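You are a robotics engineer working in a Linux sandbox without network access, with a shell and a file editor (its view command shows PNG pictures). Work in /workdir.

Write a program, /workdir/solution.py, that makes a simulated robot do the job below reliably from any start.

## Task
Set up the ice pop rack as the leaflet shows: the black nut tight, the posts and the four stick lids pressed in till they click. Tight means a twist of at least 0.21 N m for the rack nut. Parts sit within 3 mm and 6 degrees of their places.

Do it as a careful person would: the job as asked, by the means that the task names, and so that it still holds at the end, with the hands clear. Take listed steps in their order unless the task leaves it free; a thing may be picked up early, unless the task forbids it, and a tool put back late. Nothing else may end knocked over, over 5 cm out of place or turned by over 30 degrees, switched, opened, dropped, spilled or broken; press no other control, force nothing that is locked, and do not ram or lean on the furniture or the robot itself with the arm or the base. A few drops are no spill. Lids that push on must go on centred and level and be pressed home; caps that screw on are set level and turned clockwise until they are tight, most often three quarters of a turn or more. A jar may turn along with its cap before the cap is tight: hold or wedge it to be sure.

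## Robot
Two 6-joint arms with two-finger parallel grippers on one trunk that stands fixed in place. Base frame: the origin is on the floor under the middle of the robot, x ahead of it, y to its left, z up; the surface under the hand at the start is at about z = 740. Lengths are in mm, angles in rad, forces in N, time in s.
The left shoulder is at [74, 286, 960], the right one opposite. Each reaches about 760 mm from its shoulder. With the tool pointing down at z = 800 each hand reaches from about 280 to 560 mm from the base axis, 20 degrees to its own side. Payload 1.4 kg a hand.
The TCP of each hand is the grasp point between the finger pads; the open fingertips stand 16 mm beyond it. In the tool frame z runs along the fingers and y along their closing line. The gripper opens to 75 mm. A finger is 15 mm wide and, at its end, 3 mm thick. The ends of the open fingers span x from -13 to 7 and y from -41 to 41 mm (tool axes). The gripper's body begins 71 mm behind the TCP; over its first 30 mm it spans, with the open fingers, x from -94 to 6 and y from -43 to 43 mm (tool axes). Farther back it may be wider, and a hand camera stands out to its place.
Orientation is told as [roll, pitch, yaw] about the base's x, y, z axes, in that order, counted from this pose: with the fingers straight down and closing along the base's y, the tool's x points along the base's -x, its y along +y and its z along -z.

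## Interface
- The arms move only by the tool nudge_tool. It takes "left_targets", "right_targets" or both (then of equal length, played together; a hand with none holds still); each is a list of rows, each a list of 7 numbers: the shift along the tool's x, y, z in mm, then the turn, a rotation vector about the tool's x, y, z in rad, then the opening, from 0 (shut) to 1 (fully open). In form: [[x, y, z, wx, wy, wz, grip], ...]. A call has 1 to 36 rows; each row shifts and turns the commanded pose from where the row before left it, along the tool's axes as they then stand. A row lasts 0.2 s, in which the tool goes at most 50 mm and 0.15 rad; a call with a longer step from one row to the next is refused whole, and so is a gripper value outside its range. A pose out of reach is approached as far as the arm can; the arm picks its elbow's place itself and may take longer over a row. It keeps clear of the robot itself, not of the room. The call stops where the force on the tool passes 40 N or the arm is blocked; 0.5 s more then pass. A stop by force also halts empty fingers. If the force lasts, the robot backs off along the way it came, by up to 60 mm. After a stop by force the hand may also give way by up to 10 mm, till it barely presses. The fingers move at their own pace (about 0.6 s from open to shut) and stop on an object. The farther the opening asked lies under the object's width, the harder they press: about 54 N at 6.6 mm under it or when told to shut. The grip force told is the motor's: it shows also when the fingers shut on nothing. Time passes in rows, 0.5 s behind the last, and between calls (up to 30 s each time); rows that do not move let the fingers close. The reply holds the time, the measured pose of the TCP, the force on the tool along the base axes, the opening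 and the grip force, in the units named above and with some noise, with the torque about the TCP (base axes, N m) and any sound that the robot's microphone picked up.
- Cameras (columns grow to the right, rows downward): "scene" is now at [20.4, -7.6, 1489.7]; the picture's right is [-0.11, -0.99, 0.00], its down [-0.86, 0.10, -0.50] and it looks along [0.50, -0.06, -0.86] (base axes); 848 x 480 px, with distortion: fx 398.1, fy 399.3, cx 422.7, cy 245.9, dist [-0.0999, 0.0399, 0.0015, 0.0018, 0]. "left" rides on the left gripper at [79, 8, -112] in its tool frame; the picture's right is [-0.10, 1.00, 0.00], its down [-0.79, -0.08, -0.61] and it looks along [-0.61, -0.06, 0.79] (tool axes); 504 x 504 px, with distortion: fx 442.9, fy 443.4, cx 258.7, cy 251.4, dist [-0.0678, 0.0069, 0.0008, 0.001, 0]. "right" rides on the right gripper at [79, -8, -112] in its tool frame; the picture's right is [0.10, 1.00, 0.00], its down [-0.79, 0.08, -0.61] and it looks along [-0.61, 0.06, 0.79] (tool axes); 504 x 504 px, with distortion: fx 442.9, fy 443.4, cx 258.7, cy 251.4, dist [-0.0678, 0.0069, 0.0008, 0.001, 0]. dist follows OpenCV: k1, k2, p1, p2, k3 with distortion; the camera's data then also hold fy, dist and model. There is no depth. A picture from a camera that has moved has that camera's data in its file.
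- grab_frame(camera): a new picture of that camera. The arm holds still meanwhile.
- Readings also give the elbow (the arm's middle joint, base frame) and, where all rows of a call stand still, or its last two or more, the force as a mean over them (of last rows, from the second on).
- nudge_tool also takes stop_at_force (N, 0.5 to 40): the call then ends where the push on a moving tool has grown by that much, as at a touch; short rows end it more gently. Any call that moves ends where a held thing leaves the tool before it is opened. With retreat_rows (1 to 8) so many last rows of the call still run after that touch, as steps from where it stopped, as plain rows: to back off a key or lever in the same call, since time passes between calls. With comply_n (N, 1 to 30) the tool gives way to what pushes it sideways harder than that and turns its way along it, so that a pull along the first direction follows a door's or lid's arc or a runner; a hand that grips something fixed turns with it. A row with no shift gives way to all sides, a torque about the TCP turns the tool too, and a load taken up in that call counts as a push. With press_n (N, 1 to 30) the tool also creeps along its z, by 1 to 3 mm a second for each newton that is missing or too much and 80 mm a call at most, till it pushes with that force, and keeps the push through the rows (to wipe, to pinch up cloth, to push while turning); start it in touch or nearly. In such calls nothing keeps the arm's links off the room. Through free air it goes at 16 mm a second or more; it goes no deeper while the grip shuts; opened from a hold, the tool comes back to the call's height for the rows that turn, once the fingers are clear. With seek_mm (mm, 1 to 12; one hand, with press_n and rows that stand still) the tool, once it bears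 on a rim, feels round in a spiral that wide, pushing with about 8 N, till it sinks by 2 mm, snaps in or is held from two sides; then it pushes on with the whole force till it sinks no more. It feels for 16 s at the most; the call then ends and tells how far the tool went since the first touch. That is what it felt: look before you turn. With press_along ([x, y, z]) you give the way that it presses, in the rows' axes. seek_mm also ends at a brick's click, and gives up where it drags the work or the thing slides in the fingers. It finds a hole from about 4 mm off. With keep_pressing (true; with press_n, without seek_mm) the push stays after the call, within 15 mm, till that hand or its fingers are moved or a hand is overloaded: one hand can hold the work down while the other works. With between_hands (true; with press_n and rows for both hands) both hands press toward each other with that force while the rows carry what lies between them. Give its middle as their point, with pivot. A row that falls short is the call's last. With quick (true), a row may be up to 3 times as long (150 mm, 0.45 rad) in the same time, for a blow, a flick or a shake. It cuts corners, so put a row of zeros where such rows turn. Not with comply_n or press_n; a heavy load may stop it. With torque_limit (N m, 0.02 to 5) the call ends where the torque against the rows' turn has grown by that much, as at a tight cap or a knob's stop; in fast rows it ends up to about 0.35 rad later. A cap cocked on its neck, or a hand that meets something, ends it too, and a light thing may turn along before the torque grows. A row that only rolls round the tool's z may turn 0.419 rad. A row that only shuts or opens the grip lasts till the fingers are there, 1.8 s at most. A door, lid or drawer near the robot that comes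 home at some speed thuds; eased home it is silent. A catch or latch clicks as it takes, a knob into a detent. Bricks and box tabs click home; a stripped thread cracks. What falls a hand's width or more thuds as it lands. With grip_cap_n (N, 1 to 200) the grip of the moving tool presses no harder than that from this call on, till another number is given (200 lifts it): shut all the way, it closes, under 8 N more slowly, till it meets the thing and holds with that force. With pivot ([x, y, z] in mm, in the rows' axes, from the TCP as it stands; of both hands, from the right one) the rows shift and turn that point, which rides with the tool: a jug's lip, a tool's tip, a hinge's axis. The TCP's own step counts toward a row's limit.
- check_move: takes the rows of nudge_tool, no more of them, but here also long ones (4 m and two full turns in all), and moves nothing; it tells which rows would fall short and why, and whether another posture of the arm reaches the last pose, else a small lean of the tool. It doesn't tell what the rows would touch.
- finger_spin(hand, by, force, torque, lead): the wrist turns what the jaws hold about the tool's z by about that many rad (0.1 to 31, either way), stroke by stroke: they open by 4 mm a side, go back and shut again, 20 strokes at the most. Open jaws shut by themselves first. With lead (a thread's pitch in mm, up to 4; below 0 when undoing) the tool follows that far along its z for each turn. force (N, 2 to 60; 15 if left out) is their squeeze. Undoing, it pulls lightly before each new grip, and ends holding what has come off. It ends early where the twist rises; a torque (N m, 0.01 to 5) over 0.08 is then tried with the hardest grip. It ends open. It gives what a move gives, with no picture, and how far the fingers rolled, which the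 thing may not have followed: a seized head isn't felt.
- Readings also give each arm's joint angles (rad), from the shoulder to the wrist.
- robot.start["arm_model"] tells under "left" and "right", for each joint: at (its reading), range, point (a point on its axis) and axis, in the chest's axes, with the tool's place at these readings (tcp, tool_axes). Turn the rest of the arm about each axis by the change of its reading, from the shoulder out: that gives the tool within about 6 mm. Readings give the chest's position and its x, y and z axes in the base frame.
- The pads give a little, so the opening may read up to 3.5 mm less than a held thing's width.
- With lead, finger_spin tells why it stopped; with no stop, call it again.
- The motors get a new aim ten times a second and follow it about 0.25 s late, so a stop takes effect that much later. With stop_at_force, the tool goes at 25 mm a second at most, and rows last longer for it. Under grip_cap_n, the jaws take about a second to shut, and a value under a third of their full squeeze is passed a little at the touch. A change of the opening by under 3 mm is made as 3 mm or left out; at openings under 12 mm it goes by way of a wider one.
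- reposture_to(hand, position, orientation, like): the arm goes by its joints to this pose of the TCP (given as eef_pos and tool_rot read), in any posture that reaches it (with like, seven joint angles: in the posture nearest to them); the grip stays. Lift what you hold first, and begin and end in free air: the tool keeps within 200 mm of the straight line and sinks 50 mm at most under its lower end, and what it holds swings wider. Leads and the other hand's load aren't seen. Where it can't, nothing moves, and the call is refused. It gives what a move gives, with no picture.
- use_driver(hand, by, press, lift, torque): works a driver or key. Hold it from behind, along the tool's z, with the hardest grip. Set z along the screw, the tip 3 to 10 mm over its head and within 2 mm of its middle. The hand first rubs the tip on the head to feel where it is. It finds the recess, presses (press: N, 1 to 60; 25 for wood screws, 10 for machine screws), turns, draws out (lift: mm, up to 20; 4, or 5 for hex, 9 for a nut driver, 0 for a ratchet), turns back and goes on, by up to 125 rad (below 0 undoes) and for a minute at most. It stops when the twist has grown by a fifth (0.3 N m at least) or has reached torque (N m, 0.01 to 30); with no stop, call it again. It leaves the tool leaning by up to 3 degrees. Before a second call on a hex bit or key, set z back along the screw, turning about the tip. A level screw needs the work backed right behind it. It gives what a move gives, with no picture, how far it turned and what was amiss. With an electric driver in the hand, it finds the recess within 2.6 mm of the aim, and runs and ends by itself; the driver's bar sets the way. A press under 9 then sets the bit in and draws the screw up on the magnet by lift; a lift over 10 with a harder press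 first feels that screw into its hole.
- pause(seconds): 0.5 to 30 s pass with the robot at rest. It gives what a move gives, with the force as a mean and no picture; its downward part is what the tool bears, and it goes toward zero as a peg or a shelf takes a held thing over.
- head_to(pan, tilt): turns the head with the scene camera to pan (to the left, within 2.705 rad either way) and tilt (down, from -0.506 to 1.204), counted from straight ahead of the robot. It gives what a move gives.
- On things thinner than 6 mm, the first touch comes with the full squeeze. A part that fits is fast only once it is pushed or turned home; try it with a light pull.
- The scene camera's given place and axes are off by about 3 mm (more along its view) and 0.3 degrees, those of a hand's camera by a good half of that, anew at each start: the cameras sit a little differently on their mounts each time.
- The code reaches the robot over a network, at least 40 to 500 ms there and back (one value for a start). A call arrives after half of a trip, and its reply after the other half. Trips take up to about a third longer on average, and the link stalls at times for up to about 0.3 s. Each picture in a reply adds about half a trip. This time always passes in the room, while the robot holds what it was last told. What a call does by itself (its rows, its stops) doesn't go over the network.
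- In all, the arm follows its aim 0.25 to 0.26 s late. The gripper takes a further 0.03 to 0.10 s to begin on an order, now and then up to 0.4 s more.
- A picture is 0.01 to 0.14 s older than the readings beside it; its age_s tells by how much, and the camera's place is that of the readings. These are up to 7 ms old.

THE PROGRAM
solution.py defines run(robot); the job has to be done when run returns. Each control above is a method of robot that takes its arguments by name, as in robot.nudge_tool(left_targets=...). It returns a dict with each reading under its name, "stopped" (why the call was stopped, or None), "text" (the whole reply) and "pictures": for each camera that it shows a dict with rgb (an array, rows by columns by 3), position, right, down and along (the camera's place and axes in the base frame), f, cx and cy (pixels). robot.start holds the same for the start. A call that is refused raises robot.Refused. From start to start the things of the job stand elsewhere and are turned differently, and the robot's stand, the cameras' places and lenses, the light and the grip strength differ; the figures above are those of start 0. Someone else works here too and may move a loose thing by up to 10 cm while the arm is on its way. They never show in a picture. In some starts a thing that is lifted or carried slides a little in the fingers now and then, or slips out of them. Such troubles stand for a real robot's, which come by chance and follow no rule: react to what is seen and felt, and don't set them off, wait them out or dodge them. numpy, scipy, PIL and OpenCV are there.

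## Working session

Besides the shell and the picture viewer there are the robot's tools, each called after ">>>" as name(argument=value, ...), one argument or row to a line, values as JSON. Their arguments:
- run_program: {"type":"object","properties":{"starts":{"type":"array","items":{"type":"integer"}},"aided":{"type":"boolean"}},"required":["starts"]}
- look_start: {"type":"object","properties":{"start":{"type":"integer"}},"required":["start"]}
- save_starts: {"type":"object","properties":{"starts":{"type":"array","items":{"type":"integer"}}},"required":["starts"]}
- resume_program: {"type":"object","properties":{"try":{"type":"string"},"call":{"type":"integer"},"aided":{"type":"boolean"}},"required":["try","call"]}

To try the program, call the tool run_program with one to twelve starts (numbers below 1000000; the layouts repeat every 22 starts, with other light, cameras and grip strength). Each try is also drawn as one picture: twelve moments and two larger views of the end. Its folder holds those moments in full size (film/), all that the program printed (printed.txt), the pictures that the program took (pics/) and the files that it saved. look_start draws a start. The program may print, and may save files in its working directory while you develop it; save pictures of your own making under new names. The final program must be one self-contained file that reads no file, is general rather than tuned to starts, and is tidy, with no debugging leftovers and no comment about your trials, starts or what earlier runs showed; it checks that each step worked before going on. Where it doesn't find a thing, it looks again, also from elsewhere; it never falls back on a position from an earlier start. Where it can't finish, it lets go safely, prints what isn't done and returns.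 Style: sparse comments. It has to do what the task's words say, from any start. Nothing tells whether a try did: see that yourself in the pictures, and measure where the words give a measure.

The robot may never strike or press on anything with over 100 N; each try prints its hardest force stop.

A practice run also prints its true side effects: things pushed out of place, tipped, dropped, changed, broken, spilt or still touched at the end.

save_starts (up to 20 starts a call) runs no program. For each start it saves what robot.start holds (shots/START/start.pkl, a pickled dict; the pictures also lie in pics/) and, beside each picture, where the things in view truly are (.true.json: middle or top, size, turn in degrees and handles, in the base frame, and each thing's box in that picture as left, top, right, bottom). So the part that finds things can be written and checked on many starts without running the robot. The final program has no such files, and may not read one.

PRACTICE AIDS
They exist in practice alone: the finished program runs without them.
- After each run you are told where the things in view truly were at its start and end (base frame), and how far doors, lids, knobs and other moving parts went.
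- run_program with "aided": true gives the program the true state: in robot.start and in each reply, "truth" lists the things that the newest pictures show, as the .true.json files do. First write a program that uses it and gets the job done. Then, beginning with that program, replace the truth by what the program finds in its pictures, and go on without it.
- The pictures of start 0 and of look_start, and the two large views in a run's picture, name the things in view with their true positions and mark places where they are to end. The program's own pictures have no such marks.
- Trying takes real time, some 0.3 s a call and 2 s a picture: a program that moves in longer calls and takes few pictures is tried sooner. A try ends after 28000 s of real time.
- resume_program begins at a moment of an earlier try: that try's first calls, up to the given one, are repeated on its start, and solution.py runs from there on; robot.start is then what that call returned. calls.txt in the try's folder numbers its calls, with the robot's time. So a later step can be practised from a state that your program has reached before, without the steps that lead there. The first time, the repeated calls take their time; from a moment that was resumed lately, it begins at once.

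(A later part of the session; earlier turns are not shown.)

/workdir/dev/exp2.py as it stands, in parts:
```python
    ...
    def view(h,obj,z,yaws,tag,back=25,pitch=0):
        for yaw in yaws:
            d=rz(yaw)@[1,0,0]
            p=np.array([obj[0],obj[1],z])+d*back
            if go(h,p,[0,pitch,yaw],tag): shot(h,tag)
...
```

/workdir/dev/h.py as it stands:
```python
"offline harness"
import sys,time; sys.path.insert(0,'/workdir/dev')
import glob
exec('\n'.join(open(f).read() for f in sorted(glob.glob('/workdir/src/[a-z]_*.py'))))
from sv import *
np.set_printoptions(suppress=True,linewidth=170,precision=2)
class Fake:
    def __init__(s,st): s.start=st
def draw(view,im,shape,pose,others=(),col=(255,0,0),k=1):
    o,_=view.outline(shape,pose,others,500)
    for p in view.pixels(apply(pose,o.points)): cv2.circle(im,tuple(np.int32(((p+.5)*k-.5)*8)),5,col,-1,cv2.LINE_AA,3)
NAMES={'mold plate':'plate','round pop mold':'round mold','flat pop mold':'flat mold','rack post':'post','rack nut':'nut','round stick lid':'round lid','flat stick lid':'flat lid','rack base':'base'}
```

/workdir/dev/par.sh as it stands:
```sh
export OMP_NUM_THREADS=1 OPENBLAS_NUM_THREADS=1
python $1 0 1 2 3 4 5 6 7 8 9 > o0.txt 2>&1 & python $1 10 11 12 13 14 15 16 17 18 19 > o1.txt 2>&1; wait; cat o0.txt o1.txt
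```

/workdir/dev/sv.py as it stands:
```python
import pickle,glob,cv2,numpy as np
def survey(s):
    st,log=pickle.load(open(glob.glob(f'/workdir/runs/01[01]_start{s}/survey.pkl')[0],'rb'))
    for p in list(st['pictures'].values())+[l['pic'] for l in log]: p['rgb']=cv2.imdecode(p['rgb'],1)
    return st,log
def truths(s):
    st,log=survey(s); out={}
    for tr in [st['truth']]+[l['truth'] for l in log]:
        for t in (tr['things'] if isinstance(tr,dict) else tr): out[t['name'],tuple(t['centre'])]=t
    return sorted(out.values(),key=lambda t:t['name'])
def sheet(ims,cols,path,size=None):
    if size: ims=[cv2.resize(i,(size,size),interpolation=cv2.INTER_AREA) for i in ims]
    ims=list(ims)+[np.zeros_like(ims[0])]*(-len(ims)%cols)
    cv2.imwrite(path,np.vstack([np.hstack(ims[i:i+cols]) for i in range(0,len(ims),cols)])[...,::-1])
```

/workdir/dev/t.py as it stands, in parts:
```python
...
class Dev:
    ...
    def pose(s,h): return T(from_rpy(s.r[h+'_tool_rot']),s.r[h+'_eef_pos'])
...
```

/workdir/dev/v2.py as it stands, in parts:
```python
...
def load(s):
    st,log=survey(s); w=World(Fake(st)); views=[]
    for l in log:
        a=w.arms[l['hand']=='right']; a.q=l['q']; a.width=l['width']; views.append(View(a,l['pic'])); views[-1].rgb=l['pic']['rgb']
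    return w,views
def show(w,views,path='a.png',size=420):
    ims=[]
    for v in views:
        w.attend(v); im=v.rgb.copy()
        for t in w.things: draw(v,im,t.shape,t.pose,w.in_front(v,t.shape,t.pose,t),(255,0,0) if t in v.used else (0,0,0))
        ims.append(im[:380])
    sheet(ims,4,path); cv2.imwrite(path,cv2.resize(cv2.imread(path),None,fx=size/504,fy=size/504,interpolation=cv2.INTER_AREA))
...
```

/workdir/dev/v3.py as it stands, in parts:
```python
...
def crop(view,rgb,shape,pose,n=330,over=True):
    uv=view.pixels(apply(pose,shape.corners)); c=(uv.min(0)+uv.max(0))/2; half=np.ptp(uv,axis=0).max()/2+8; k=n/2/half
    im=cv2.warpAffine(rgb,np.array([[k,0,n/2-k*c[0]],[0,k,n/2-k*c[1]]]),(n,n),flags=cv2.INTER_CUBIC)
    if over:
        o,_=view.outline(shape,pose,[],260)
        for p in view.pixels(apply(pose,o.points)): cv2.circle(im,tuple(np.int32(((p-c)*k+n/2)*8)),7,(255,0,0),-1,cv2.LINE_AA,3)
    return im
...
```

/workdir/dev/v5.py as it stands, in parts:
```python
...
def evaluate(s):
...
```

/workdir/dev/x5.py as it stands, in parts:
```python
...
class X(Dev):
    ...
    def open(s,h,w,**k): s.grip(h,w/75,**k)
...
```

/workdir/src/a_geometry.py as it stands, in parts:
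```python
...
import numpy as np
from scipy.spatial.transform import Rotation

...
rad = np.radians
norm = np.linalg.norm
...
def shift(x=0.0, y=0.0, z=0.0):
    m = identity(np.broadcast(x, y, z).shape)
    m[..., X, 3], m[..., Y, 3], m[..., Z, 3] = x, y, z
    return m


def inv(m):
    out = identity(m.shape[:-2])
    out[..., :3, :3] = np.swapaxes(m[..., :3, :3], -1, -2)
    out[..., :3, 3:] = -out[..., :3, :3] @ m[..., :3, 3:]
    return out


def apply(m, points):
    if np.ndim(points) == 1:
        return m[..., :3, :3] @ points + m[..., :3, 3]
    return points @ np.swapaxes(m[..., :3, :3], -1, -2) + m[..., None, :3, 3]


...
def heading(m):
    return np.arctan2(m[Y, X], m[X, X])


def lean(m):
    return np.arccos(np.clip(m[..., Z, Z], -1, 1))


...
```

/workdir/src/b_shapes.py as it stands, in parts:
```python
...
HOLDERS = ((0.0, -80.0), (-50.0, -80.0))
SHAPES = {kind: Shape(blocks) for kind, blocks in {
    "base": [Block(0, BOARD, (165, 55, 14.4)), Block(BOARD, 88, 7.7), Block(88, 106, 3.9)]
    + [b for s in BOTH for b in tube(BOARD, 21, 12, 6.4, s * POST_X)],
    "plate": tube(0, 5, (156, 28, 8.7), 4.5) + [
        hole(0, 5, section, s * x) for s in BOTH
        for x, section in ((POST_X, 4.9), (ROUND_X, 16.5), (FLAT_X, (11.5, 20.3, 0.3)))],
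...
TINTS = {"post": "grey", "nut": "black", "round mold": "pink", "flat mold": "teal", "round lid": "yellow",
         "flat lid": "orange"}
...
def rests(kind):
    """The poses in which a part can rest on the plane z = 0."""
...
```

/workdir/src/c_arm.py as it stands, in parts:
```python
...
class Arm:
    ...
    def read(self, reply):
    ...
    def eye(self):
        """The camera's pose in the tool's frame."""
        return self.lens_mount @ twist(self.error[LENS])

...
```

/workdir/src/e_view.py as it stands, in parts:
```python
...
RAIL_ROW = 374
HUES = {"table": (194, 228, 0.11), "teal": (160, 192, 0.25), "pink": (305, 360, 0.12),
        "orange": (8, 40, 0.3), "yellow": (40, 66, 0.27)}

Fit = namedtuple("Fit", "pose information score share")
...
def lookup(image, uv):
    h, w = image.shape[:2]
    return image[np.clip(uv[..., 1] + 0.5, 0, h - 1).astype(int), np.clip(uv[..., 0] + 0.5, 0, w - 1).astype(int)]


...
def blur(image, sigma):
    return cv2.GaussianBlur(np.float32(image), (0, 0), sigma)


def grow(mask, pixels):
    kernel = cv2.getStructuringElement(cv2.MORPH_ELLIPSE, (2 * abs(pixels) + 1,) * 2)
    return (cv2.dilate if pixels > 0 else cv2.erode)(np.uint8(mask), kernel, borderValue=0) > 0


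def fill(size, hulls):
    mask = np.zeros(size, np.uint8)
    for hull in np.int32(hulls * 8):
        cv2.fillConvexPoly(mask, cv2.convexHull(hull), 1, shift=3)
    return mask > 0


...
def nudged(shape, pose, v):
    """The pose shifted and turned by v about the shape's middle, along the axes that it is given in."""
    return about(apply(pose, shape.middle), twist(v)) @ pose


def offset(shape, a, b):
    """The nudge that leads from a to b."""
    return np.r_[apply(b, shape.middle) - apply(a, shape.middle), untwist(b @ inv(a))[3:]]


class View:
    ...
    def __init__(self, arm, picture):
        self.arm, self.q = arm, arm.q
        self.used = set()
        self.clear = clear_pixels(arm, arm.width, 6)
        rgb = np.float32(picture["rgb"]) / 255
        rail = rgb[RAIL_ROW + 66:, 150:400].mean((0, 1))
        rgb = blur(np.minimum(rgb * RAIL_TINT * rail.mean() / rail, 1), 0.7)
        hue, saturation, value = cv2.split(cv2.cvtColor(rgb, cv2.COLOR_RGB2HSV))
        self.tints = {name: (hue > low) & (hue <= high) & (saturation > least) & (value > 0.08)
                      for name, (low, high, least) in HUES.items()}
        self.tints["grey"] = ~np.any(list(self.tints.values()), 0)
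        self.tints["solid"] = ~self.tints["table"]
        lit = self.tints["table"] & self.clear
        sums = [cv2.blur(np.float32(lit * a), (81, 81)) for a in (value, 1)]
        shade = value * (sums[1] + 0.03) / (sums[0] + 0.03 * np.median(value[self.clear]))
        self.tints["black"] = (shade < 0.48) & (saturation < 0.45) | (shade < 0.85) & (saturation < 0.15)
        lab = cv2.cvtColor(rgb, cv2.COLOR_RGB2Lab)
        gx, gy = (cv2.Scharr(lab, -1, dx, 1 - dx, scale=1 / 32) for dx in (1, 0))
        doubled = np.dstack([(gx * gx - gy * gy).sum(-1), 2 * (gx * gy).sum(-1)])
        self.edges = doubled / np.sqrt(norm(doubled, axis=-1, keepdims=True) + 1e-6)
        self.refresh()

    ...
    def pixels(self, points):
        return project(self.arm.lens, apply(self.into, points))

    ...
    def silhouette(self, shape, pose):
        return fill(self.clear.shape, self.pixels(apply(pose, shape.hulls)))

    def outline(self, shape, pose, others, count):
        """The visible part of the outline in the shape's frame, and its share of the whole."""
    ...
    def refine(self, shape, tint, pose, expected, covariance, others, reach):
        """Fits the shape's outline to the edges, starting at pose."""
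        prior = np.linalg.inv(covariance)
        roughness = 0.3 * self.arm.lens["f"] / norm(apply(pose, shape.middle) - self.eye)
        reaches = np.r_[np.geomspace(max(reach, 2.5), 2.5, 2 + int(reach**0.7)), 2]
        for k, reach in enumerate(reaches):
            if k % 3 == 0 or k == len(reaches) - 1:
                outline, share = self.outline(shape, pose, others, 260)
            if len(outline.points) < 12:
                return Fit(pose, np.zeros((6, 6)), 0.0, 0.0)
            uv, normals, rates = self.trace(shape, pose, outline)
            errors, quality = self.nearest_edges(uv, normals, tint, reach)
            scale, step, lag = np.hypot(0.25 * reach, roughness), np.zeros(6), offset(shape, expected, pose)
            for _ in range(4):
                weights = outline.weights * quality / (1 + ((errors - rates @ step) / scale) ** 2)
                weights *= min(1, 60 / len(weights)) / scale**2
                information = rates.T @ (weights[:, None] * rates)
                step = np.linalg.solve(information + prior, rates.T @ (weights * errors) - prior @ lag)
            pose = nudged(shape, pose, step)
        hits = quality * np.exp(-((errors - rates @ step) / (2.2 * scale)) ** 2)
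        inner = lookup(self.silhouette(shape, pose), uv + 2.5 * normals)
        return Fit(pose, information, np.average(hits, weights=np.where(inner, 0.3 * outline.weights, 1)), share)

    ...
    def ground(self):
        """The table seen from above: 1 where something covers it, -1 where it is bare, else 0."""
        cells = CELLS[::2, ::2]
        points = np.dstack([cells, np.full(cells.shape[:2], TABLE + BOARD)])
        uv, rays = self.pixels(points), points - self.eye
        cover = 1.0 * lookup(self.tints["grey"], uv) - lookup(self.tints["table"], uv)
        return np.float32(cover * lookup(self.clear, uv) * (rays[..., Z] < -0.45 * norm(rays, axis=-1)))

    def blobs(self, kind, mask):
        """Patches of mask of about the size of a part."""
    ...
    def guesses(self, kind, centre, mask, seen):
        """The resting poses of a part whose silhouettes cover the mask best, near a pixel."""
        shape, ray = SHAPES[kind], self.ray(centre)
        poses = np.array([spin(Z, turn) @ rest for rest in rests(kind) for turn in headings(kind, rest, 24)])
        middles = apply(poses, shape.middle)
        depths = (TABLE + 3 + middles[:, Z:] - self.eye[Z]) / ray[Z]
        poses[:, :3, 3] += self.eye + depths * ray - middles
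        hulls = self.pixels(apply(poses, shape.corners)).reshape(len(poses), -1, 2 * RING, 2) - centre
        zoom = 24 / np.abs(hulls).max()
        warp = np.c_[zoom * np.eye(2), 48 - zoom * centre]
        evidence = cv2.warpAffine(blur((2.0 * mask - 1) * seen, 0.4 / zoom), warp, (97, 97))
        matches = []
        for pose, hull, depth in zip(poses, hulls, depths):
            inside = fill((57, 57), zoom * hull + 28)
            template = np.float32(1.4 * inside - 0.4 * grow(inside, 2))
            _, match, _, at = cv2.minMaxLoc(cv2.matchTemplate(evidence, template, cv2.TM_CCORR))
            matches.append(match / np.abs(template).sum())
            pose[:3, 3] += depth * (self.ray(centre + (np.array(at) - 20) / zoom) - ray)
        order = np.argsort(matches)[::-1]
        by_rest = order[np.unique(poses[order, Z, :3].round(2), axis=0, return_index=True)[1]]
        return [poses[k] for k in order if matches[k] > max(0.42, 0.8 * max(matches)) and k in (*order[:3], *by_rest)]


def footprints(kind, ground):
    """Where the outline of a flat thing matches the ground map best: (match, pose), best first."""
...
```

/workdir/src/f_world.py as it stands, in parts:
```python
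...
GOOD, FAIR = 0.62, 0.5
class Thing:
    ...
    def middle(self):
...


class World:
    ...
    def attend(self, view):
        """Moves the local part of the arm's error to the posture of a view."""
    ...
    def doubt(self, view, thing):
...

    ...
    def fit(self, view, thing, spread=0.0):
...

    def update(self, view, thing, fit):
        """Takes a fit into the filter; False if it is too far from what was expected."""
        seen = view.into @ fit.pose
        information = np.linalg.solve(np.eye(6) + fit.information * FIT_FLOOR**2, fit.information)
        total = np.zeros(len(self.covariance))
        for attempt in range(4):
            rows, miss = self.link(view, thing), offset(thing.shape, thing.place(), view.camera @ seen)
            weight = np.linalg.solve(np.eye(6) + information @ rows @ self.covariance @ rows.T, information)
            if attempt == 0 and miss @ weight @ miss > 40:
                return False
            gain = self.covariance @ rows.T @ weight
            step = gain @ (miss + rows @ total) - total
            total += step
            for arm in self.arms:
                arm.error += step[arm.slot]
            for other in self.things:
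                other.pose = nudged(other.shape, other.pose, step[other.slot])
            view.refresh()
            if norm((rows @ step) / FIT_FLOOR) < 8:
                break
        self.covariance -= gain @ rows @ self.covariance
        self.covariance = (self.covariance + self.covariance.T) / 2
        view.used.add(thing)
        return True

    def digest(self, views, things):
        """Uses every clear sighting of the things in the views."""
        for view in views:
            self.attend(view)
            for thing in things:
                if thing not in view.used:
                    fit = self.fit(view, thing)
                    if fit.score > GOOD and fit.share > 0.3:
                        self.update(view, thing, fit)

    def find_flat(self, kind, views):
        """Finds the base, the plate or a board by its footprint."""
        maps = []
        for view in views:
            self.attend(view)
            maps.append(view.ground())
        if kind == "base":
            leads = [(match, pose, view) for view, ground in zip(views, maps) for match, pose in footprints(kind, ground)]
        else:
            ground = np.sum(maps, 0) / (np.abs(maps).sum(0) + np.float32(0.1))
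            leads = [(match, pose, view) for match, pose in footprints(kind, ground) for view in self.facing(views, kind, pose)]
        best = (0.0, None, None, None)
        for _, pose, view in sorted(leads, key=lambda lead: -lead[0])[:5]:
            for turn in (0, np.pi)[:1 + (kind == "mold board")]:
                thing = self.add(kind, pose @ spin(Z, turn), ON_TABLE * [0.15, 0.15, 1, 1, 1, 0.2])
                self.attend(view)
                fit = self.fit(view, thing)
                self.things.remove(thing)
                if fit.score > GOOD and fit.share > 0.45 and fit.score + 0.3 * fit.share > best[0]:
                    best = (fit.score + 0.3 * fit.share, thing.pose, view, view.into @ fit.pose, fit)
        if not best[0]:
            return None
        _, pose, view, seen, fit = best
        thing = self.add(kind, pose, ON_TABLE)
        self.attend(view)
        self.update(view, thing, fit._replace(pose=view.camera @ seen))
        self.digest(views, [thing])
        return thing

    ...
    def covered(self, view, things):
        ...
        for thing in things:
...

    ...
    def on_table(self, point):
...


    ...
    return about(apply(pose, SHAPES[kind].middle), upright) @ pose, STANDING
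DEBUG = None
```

View /workdir/dev/a.png

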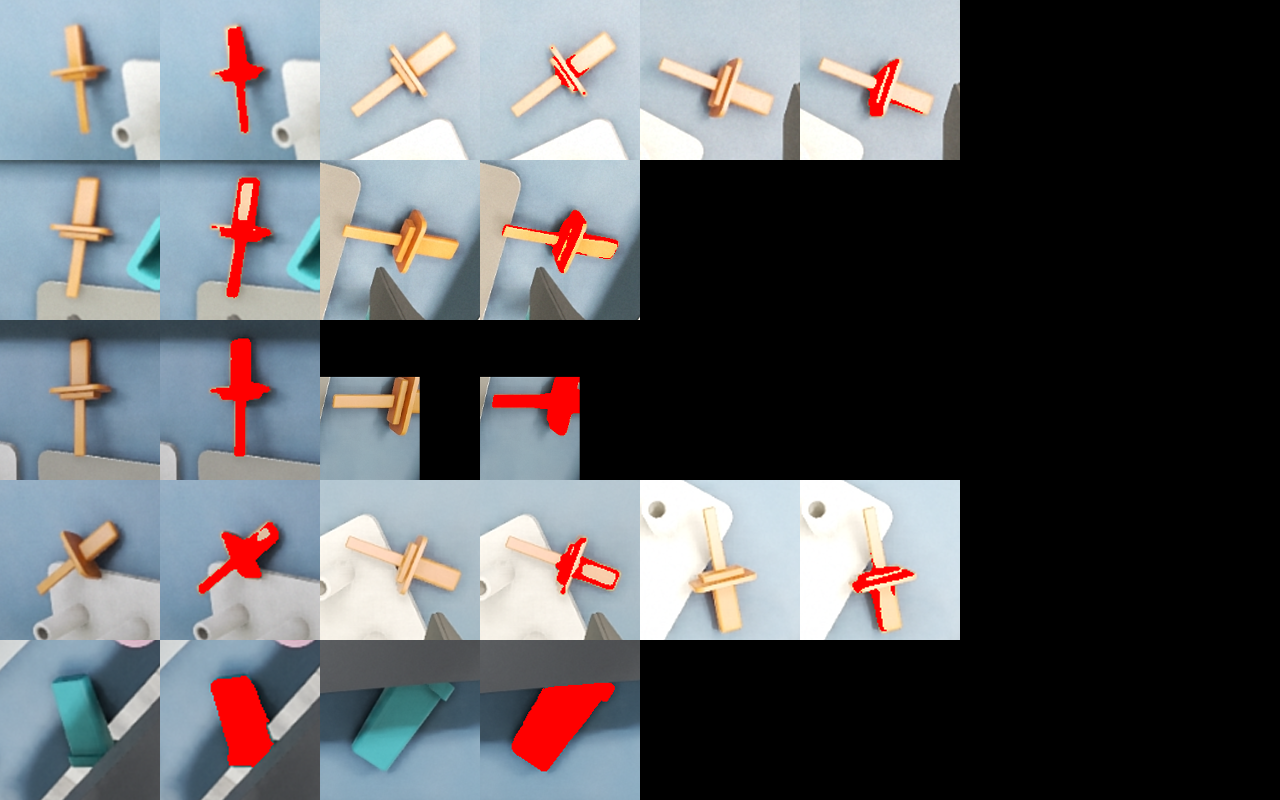

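```bash
cd /workdir/dev && cat > c2.py <<'E'
from v5 import *
P={}
for s in map(int,sys.argv[1:]):
    w,views,out=evaluate(s)
    for v in views:
        w.attend(v); rgb=np.float32(v.rgb)/255; rail=rgb[RAIL_ROW+66:,150:400].mean((0,1)); hsv=cv2.cvtColor(blur(np.minimum(rgb*RAIL_TINT*rail.mean()/rail,1),.7),cv2.COLOR_RGB2HSV)
        for t in w.things:
            m=grow(v.silhouette(t.shape,t.pose),-3 if t.tint!='solid' else -12)&grow(v.clear,-6)&~grow(w.covered(v,[o for o in w.things if o is not t and (o.tint!='solid' or o.kind=='lid board')]),5)
            P.setdefault(t.kind,[]).append(hsv[m][::7 if t.tint=='solid' else 1])
    if s==9: show(w,views,'b.png',330)
pickle.dump({k:np.vstack(v) for k,v in P.items()},open(f'px{sys.argv[1]}.pkl','wb'))
E
sh par.sh c2.py; python - <<'E'
import pickle,numpy as np
np.set_printoptions(suppress=True,linewidth=170,precision=2)
A,B=[pickle.load(open(f'px{k}.pkl','rb')) for k in (0,10)]
for k in ('flat lid','round lid','base','plate','round mold','flat mold'):
    p=np.vstack([A[k],B[k]]); print(k)
    for a,b in ((0,.4),(.4,.7),(.7,.85),(.85,.93),(.93,.98),(.98,1.1)):
        x=p[(p[:,2]>=a)&(p[:,2]<b)]
        if len(x)>50: print('  ',a,len(x),'hue',np.percentile(x[:,0],[2,10,50,90,98]).round(),'sat',np.percentile(x[:,1],[2,10,50,90,98]))
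E
```

```text
flat lid
   0 1310 hue [19. 21. 22. 26. 27.] sat [0.56 0.68 0.79 0.85 0.89]
   0.4 14611 hue [17. 21. 26. 31. 35.] sat [0.47 0.61 0.75 0.83 0.87]
   0.7 33567 hue [24. 28. 33. 37. 39.] sat [0.37 0.53 0.71 0.79 0.83]
   0.85 26146 hue [25. 30. 35. 38. 39.] sat [0.24 0.37 0.62 0.73 0.76]
   0.93 7170 hue [21. 28. 34. 38. 39.] sat [0.21 0.29 0.54 0.68 0.71]
   0.98 2744 hue [26. 28. 31. 36. 50.] sat [0.23 0.27 0.5  0.6  0.68]
round lid
   0 802 hue [42. 43. 46. 48. 50.] sat [0.46 0.54 0.79 0.92 0.98]
   0.4 15434 hue [43. 45. 48. 52. 54.] sat [0.48 0.62 0.74 0.83 0.88]
   0.7 32679 hue [47. 49. 51. 54. 55.] sat [0.48 0.57 0.71 0.79 0.83]
   0.85 17094 hue [48. 50. 52. 54. 55.] sat [0.4  0.48 0.64 0.73 0.78]
   0.93 5227 hue [47. 48. 52. 57. 62.] sat [0.28 0.34 0.51 0.64 0.69]
   0.98 952 hue [45. 46. 51. 67. 68.] sat [0.18 0.33 0.41 0.53 0.58]
base
   0 1398 hue [33. 39. 51. 68. 88.] sat [0.06 0.07 0.11 0.17 0.21]
   0.4 130240 hue [ 30.  37.  51.  79. 113.] sat [0.02 0.04 0.07 0.12 0.18]
   0.7 47934 hue [ 26.  34.  47.  71. 117.] sat [0.02 0.04 0.06 0.1  0.11]
   0.85 2376 hue [ 14.  28.  62. 209. 282.] sat [0.   0.01 0.03 0.05 0.07]
   0.93 374 hue [ 18.  36. 191. 247. 324.] sat [0.   0.   0.02 0.04 0.06]
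   0.98 357 hue [  8.  39. 200. 350. 356.] sat [0.01 0.01 0.02 0.03 0.07]
plate
   0 7225 hue [ 42. 109. 206. 210. 212.] sat [0.03 0.06 0.28 0.35 0.38]
   0.4 25686 hue [ 34.  42.  85. 208. 210.] sat [0.01 0.03 0.06 0.3  0.34]
   0.7 13596 hue [ 29.  40.  65. 103. 167.] sat [0.01 0.02 0.05 0.08 0.13]
   0.85 964 hue [ 48.  53.  81.  97. 293.] sat [0.   0.03 0.04 0.06 0.07]
   0.93 121 hue [ 45.  59.  94. 107. 146.] sat [0.01 0.03 0.03 0.04 0.05]
round mold
   0 17304 hue [311. 340. 347. 351. 353.] sat [0.23 0.43 0.54 0.62 0.68]
   0.4 67476 hue [284. 320. 341. 348. 351.] sat [0.17 0.23 0.35 0.49 0.55]
   0.7 67385 hue [317. 329. 338. 344. 348.] sat [0.16 0.2  0.25 0.34 0.41]
   0.85 21195 hue [328. 332. 340. 347. 351.] sat [0.15 0.17 0.21 0.27 0.3 ]
   0.93 4840 hue [325. 335. 341. 349. 352.] sat [0.14 0.16 0.19 0.23 0.25]
   0.98 1033 hue [329. 330. 340. 349. 353.] sat [0.12 0.13 0.17 0.22 0.24]
flat mold
   0 30217 hue [138. 179. 182. 185. 192.] sat [0.01 0.62 0.74 0.87 0.94]
   0.4 107184 hue [177. 181. 184. 189. 193.] sat [0.4  0.52 0.61 0.67 0.7 ]
   0.7 72129 hue [178. 180. 183. 185. 188.] sat [0.38 0.47 0.55 0.6  0.63]
   0.85 7122 hue [178. 178. 182. 186. 187.] sat [0.4  0.44 0.5  0.53 0.58]
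   0.93 732 hue [178. 183. 184. 185. 186.] sat [0.39 0.46 0.49 0.5  0.51]
```

View /workdir/dev/b.png

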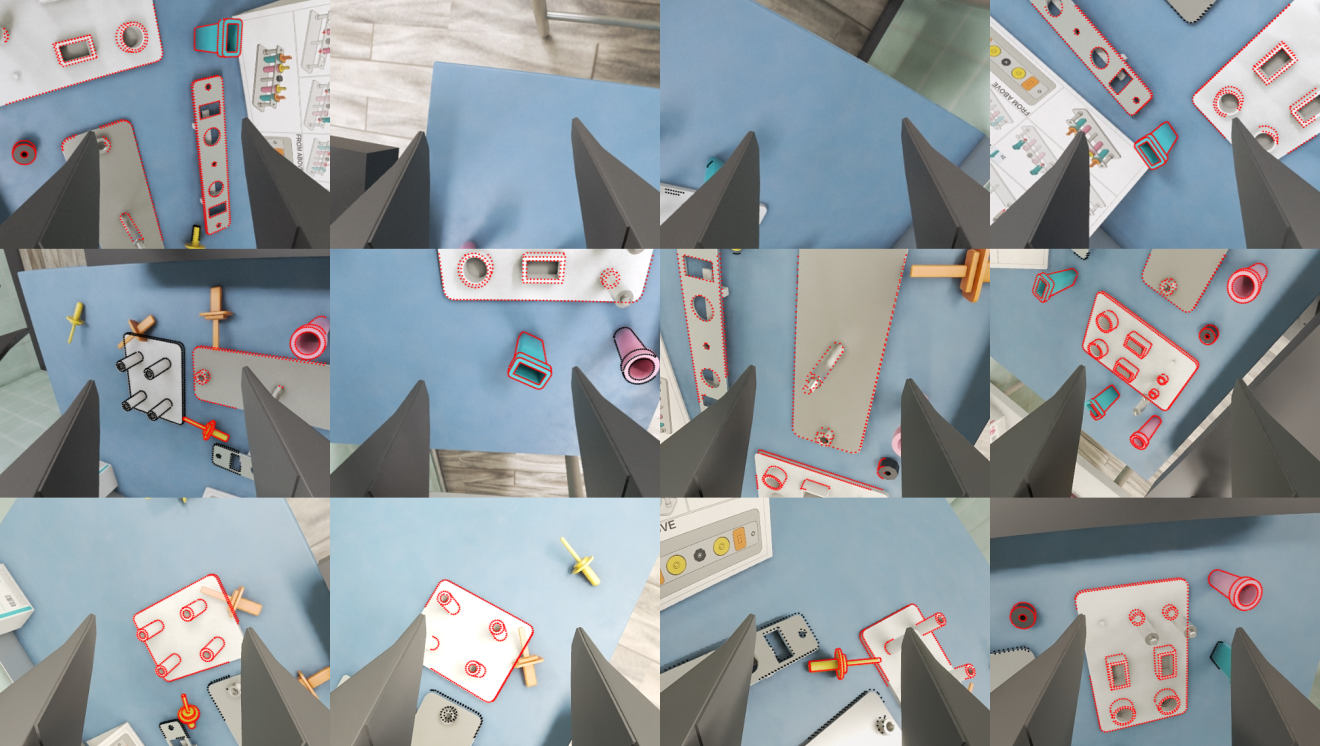

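```bash
cd /workdir && python - <<'E'
p='src/e_view.py'; s=open(p).read()
s=s.replace('''HUES = {"table": (194, 228, 0.11), "teal": (160, 192, 0.25), "pink": (305, 360, 0.12),
        "orange": (8, 40, 0.3), "yellow": (40, 66, 0.27)}
''','''# Range of hue, and least saturation in shade and in glare.
HUES = {"table": (196, 230, 0.14, 0.08), "teal": (160, 196, 0.33, 0.25), "pink": (305, 360, 0.15, 0.1),
        "orange": (8, 42, 0.35, 0.15), "yellow": (42, 72, 0.35, 0.15)}
''')
s=s.replace('''        self.tints = {name: (hue > low) & (hue <= high) & (saturation > least) & (value > 0.08)
                      for name, (low, high, least) in HUES.items()}
''','''        self.tints = {name: (hue > low) & (hue <= high) & (saturation > np.interp(value, (0.6, 0.9), least))
                      for name, (low, high, *least) in HUES.items()}
''')
s=s.replace('''        prior = np.linalg.inv(covariance)
        roughness = 0.3 * self.arm.lens["f"] / norm(apply(pose, shape.middle) - self.eye)
''','''        roughness = 0.3 * self.arm.lens["f"] / norm(apply(pose, shape.middle) - self.eye)
        prior = np.linalg.inv(block_diag(covariance, 0.1 + 0.15 * roughness**2))
''')
s=s.replace('''        """Fits the shape's outline to the edges, starting at pose."""''','''        """Fits the shape's outline to the edges, starting at pose. A seventh unknown swells the outline."""''')
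s=s.replace('''            scale, step, lag = np.hypot(0.25 * reach, roughness), np.zeros(6), offset(shape, expected, pose)
''','''            rates, lag = np.c_[rates, np.ones(len(uv))], np.r_[offset(shape, expected, pose), 0]
            scale, step = np.hypot(0.25 * reach, roughness), np.zeros(7)
''')
s=s.replace('''            pose = nudged(shape, pose, step)
''','''            pose = nudged(shape, pose, step[:6])
        information = (information - np.outer(information[6], information[6]) / (information + prior)[6, 6])[:6, :6]
''')
open(p,'w').write(s)
p='src/a_geometry.py'; s=open(p).read()
s=s.replace("from scipy.spatial","from scipy.linalg import block_diag\nfrom scipy.spatial")
open(p,'w').write(s)
p='src/f_world.py'; s=open(p).read()
s=s.replace('''            if attempt == 0 and miss''','''            if attempt == 0 and TRACE: TRACE(view, thing, fit, miss, miss @ weight @ miss)
            if attempt == 0 and miss''').replace("DEBUG = None","DEBUG = TRACE = None")
open(p,'w').write(s)
E
cd dev; cat > v9.py <<'E'
from v5 import *
import h
R=[]
def tr(view,thing,fit,miss,chi): R.append((view,thing.kind,fit.score,fit.share,miss[:3].round(1),np.degrees(miss[3:]).round(1),round(chi,1)))
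h.TRACE=tr
w,views,out=evaluate(int(sys.argv[1])); print(out)
for r in R[:int(sys.argv[2])]: print(views.index(r[0]),r[0].arm.name[0],r[1],'%.2f %.2f'%r[2:4],*r[4:])
for a in w.arms: print(a.error[:3],np.degrees(a.error[3:16]))
E
python v9.py 9 24
```

```text
['14s med 1.9', 'MISS flat lid [259.0, -262.0, 758.0] 107', 'MISS round lid [288.0, -623.0, 763.0] 110']
6 r base 0.88 0.71 [ 0.9 -7.4 -1.1] [ 0.7  1.5 -1.9] 0.3
0 l base 0.84 0.41 [ 2.8 -6.5  6.2] [ 0.2 -2.4 -1.1] 1.3
4 l base 0.70 0.43 [ 0.5 -0.4 -1.9] [ 0.2  0.1 -0. ] 0.3
7 r mold board 0.77 1.00 [ 3.8 -5.8 -0.7] [-0.   0.1 -2.4] 0.1
0 l mold board 0.84 0.42 [-3.3  5.4  1.1] [-0.2 -0.2  0.2] 2.6
3 l mold board 0.86 0.51 [-0.   0.7 -0.2] [-0.3 -0.1 -0.1] 0.4
5 l mold board 0.80 0.47 [ 3.3  1.2 -0.6] [ 0.  -0.4  0.2] 2.3
6 r mold board 0.81 0.37 [0.1 0.2 0.1] [ 0.  -0.1  0.1] 0.1
11 r mold board 0.67 0.96 [-4.4  4.  -0.8] [0.3 0.5 0.2] 2.2
8 r lid board 0.76 0.91 [ 2.5 -1.5  1.2] [-0.  -0.4 -1.7] 0.6
9 r lid board 0.77 0.79 [ 0.1  4.1 -0.3] [ 0.1 -0.   0.2] 2.4
10 r lid board 0.85 0.47 [-1.9 -0.5 -1.3] [ 0.   0.5 -0.1] 1.3
0 l plate 0.76 1.00 [-4.   4.4  0.3] [-0.3  0.2 -1.8] 0.4
3 l plate 0.72 0.66 [-1.8 -0.5 -0.7] [-0.   0.1 -0.1] 0.5
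6 r plate 0.71 0.58 [-0.2 -1.  -0.1] [-0. -0. -0.] 0.2
7 r base 0.81 0.30 [ 1.7 -0.6 -0.5] [-0.2 -0.1  0. ] 1.0
11 r nut 0.78 1.00 [ 0.  -0.  -0.1] [-0.1 -0.  -2.1] 0.0
0 l nut 0.75 1.00 [ 0.7  0.  -0.3] [ 0.1 -0.1  0.1] 0.1
6 r nut 0.80 0.34 [-0.2 -1.3 -2. ] [-0.1  0.   0.4] 0.8
7 r nut 0.90 1.00 [ 1.1 -2.2 -1.3] [-0.2 -0.   0.5] 2.1
7 r round mold 0.76 1.00 [-0.1 -0.4  1.2] [ 0.1  0.1 -0.5] 0.1
4 l round mold 0.81 0.84 [-1.9  2.   0. ] [-0.1  0.1  0.5] 1.3
11 r round mold 0.75 1.00 [-0.2 -0.3  0.6] [ 0.3 -0.1  1.2] 0.3
5 l round mold 0.69 0.92 [ 0.7 -1.2 -1.1] [-0.1  0.1 -1.2] 0.7
[ 5.37  0.83 -0.22] [-0.04 -0.55  0.1  -0.31  0.25  0.17  1.36 -1.56  0.73  0.04  0.14  0.49  0.92]
[-5.53  0.08 -0.14] [-0.16 -0.89 -0.02 -0.02  0.25 -0.22 -1.08  1.25 -0.11  0.04  0.16  0.46  0.68]
```

```bash
cd /workdir/dev; cat > v10.py <<'E'
from v5 import *
from v3 import crop
w,views,out=evaluate(9); v=views[4]; w.attend(v); print(v.eye)
for t in w.things[:4]: print(t.kind,t.middle(),np.degrees(heading(t.pose)).round(1))
t=w.all('lid board')[0]; f=w.fit(v,t); print(f.score,f.share,offset(t.shape,t.pose,f.pose),np.sqrt(np.diag(w.doubt(v,t))))
f2=w.fit(v,t,np.r_[8,8,8,.03,.03,.03]); print(f2.score,f2.share,offset(t.shape,t.pose,f2.pose))
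b=w.all('base')[0]
sheet([crop(v,v.rgb,t.shape,t.pose,500),crop(v,v.rgb,t.shape,f2.pose,500),crop(v,v.rgb,b.shape,b.pose,500)],3,'a.png')
E
python v10.py
```

```text
[ 136.67  -47.78 1196.24]
base [ 366.18 -154.93  792.98] -90.2
mold board [372.06 161.56 754.84] -90.3
lid board [ 399.74 -424.06  773.02] -93.7
plate [ 550.42 -119.27  756.49] -93.7
0.6242844437040401 0.9537856393619191 [ 0.87 -1.13  1.02 -0.   -0.    0.  ] [2.38 2.25 2.03 0.01 0.01 0.01]
0.6079940141661777 0.9534883673751194 [ 1.47 -2.05 -0.04 -0.01 -0.    0.  ]
```

View /workdir/dev/a.png

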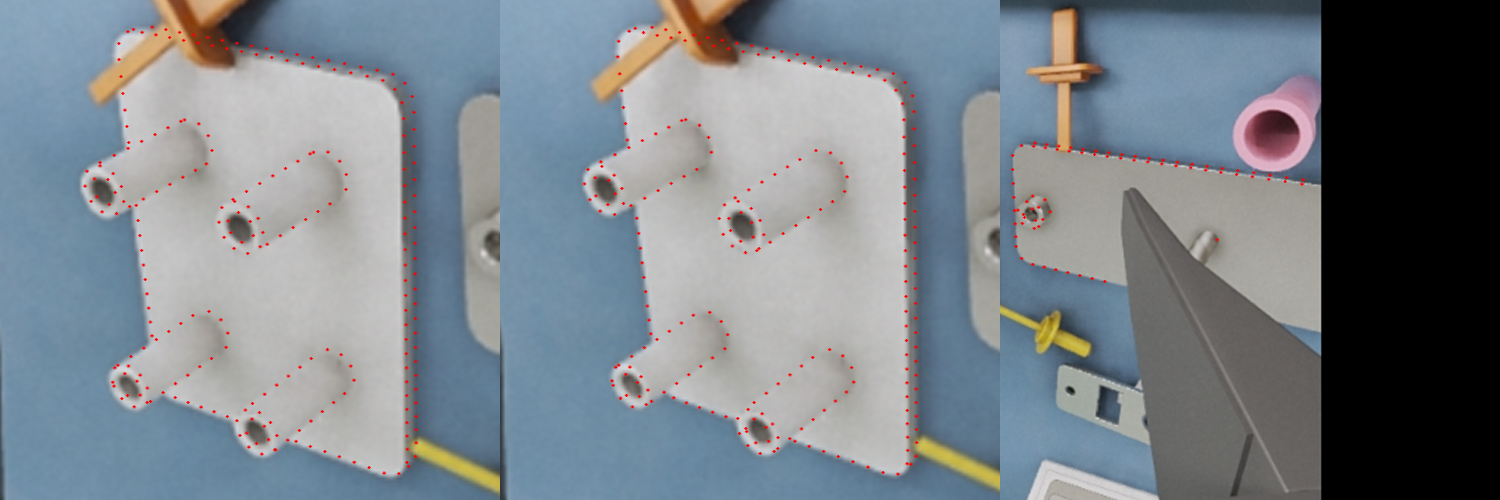

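```bash
cd /workdir/dev; sed -i 's/if fit.score > GOOD and fit.share > 0.3:/if fit.score > FAIR and fit.share > 0.3:/' ../src/f_world.py; cat > v10.py <<'E'
from v5 import *
from v3 import crop
import h
ims=[]
def dbg(kind,view,fits):
    m=apply(fits[0].pose,SHAPES[kind].middle)
    if kind==K and norm(m[:2]-W)<40:
        print(kind,m.round(),round(np.degrees(lean(fits[0].pose))),' '.join('%.2f/%.2f'%(f.score,f.share) for f in fits)); ims.append(crop(view,view.rgb,SHAPES[kind],fits[0].pose,300))
h.DEBUG=dbg
for s,K,W in [(9,'flat lid',(255,-265)),(9,'round lid',(285,-625)),(3,'flat lid',(290,-485))]:
    print(evaluate(s)[2])
if ims: sheet(ims[:10],5,'a.png')
w,views=load(4); w.find_flat('base',views); maps=[]
for v in views: w.attend(v); maps.append(v.ground())
g=np.sum(maps,0)/(np.abs(maps).sum(0)+np.float32(.1)); print([(round(m,2),p[:2,3],np.degrees(heading(p))) for m,p in footprints('mold board',g)])
cv2.imwrite('b.png',cv2.resize(g[::-1,::-1]*120+128,None,fx=2,fy=2))
E
python v10.py
```

```text
flat lid [ 251. -259.  772.] 104 0.76/1.00 0.17/0.69 0.61/0.24
flat lid [ 240. -268.  759.] 79 0.60/0.57 0.35/1.00 0.64/0.30
flat lid [ 237. -269.  760.] 109 0.56/0.56 0.12/1.00 0.22/0.38
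flat lid [ 255. -264.  752.] 78 0.70/0.70 0.21/1.00 0.46/0.33
['17s med 1.8', 'MISS flat lid [259.0, -262.0, 758.0] 107', 'MISS round lid [288.0, -623.0, 763.0] 110']
['17s med 1.8', 'MISS flat lid [259.0, -262.0, 758.0] 107', 'MISS round lid [288.0, -623.0, 763.0] 110']
flat lid [ 287. -481.  763.] 106 0.78/1.00 0.67/1.00 0.63/0.95
flat lid [ 284. -472.  772.] 105 0.66/1.00 0.32/1.00 0.31/0.95
['18s med 1.9']
[(np.float32(0.82), array([420., 335.]), np.float64(-88.0)), (np.float32(0.7), array([ 495., -265.]), np.float64(-92.0)), (np.float32(0.56), array([480.,  95.]), np.float64(-180.0))][ WARN:0@58.794] global loadsave.cpp:1063 imwrite_ Unsupported depth image for selected encoder is fallbacked to CV_8U.
```

View /workdir/dev/b.png

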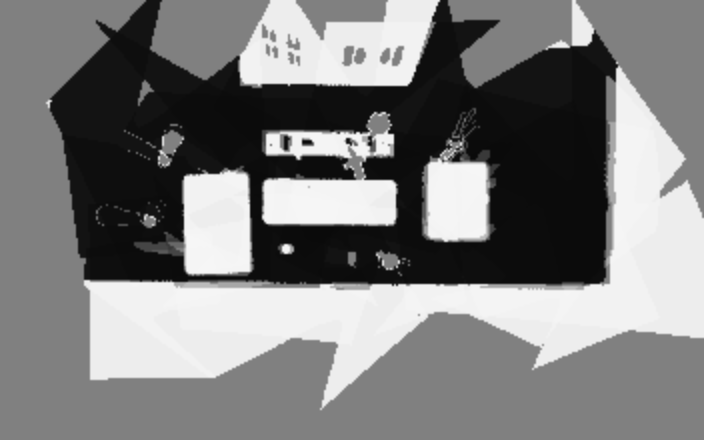

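View /workdir/dev/a.png

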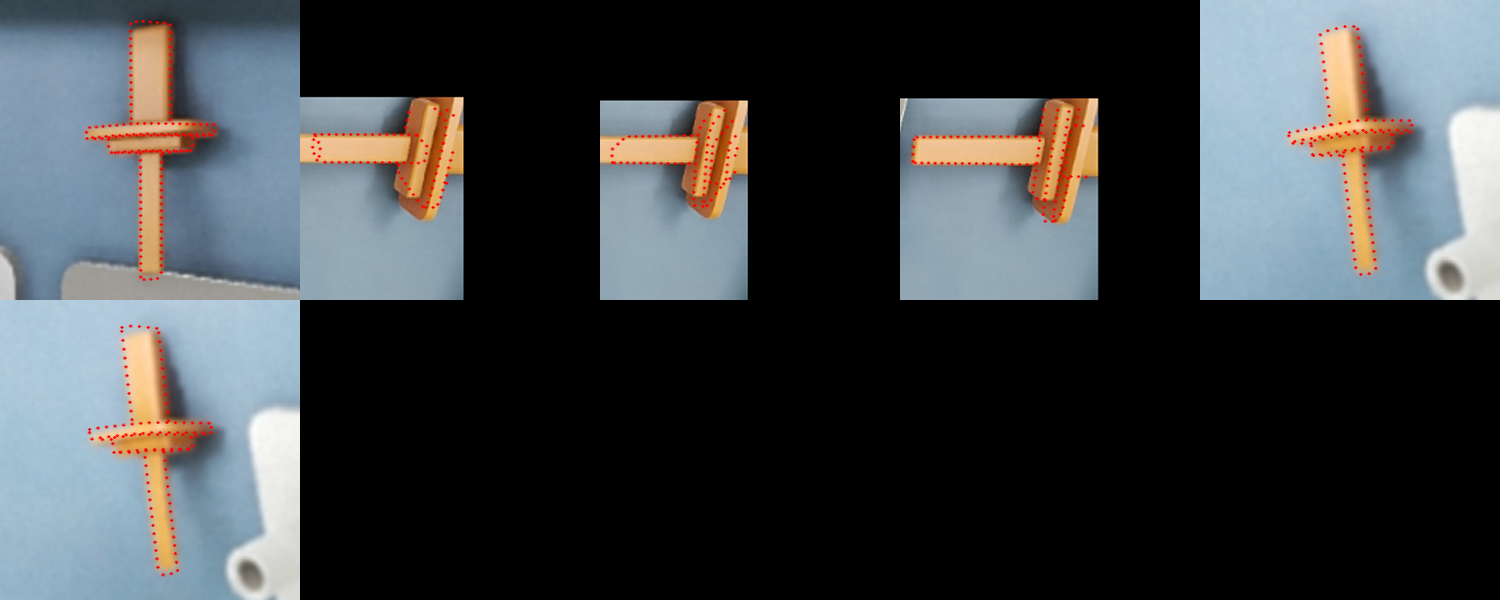

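```bash
cd /workdir/dev; cat > v10.py <<'E'
from v5 import *
w,views=load(9)
for kind in ('base','mold board','lid board','plate'): w.find_flat(kind,views)
for kind,W,ks in (('flat lid',(255,-265),(4,)),('round lid',(285,-625),(4,9))):
  for k in ks:
    v=views[k]; w.attend(v); sh=SHAPES[kind]
    for b in v.blobs(kind,v.tints[TINTS[kind]]):
        print(k,b.point,w.on_table(b.point))
        if norm(b.point[:2]-W)<50:
            for g in v.guesses(kind,b.centre,v.tints[TINTS[kind]],v.clear):
                f=v.refine(sh,TINTS[kind],g,g,np.diag(LYING**2),[],7); print('  ',apply(g,sh.middle),g[2,:3],'->',apply(f.pose,sh.middle),f.pose[2,:3],round(f.score,2))
print([r[2,:3] for r in rests('flat lid')])
E
python v10.py
```

```text
4 [ 242.18 -261.53  765.  ] True
   [ 248.78 -256.98  774.36] [-0.    0.93 -0.38] -> [ 250.12 -258.98  772.41] [-0.24  0.94 -0.23] 0.77
4 [ 283.7  -430.69  765.  ] True
4 [ 269.53 -617.87  765.  ] True
4 [ 474.93 -278.77  765.  ] True
9 [ 275.8 -620.1  765. ] True
[array([-0.95,  0.  , -0.31]), array([-0.97,  0.  ,  0.25]), array([-0.  ,  0.93, -0.38]), array([ 0., -0., -1.]), array([-0.  ,  0.94,  0.33])]
```

```bash
cd /workdir && python - <<'E'
p='src/e_view.py'; s=open(p).read()
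s=s.replace('''        zoom = 24 / np.abs(hulls).max()
        warp = np.c_[zoom * np.eye(2), 48 - zoom * centre]
        evidence = cv2.warpAffine(blur((2.0 * mask - 1) * seen, 0.4 / zoom), warp, (97, 97))
''','''        zoom = 40 / np.abs(hulls).max()
        warp = np.c_[zoom * np.eye(2), 76 - zoom * centre]
        evidence = cv2.warpAffine(np.float32((2.0 * grow(mask, 1) - 1) * seen), warp, (153, 153))
''').replace('''fill((57, 57), zoom * hull + 28)''','fill((89, 89), zoom * hull + 44)').replace("0.4 * grow(inside, 2)","0.4 * grow(inside, 4)").replace("(np.array(at) - 20) / zoom","(np.array(at) - 32) / zoom").replace("max(0.42, 0.8 * max(matches))","max(0.35, 0.72 * max(matches))")
open(p,'w').write(s)
p='src/f_world.py'; s=open(p).read()
s=s.replace("if fit.score > GOOD and fit.share > 0.45 and","if fit.score > (GOOD if kind == \"base\" else FAIR) and fit.share > 0.45 and")
open(p,'w').write(s)
E
cd dev; sh par.sh v5.py
```

```text
0 18s med 1.1
1 20s med 1.7
2 22s med 1.8
3 27s med 1.9
4 28s med 3.3
5 24s med 2.7
6 21s med 1.8
7 16s med 1.8
8 27s med 3.2
9 23s med 1.7
10 17s med 2.5
11 19s med 2.3
12 22s med 1.6
13 23s med 1.4
14 27s med 1.7
15 28s med 2.5
16 20s med 2.3
17 20s med 3.2
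18 21s med 1.5
19 22s med 3.1
```

```bash
cd /workdir/dev; cat > v10.py <<'E'
from v5 import *
ims=[]
for s in (13,5,17):
    w,views=load(s)
    for kind in ('base','mold board','lid board','plate'): w.find_flat(kind,views)
    b=w.all('mold board')[0]
    for at in HOLDERS:
        t=w.add('post',b.pose@shift(*at,9.4),np.r_[.6,.6,.5,rad([1.2,1.2,1])],b)
        o=[]
        for v in views:
            w.attend(v); f=w.fit(v,t)
            if f.share>.5: o.append('%.2f/%.1f'%(f.score,norm(offset(t.shape,t.pose,f.pose)[:3])))
        print(s,*o)
    E=np.r_[np.linspace((160,-445,858),(160,445,858),200),np.linspace((160,445,858),(-100,445,858),60),np.linspace((160,-445,858),(-100,-445,858),60)]
    sc=[]
    for v in views:
        w.attend(v); uv=v.pixels(E); ok=lookup(v.clear,uv); im=v.rgb.copy()
        for p in uv[ok]: cv2.circle(im,tuple(np.int32(p)),1,(255,0,0),-1)
        sc.append((ok.sum(),im[:380]))
    ims+=[x[1] for x in sorted(sc,key=lambda x:-x[0])[:3]]
sheet(ims,3,'a.png')
E
python v10.py
```

```text
13 0.46/1.7 0.51/0.7
13 0.63/1.4 0.60/2.2 0.48/0.6
5 0.52/0.8 0.39/1.1 0.46/1.4
5 0.61/3.9 0.50/1.6 0.52/1.2 0.53/0.6
17 0.63/1.6 0.49/1.6 0.50/2.4
17 0.58/1.0 0.44/1.0 0.72/1.2
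```

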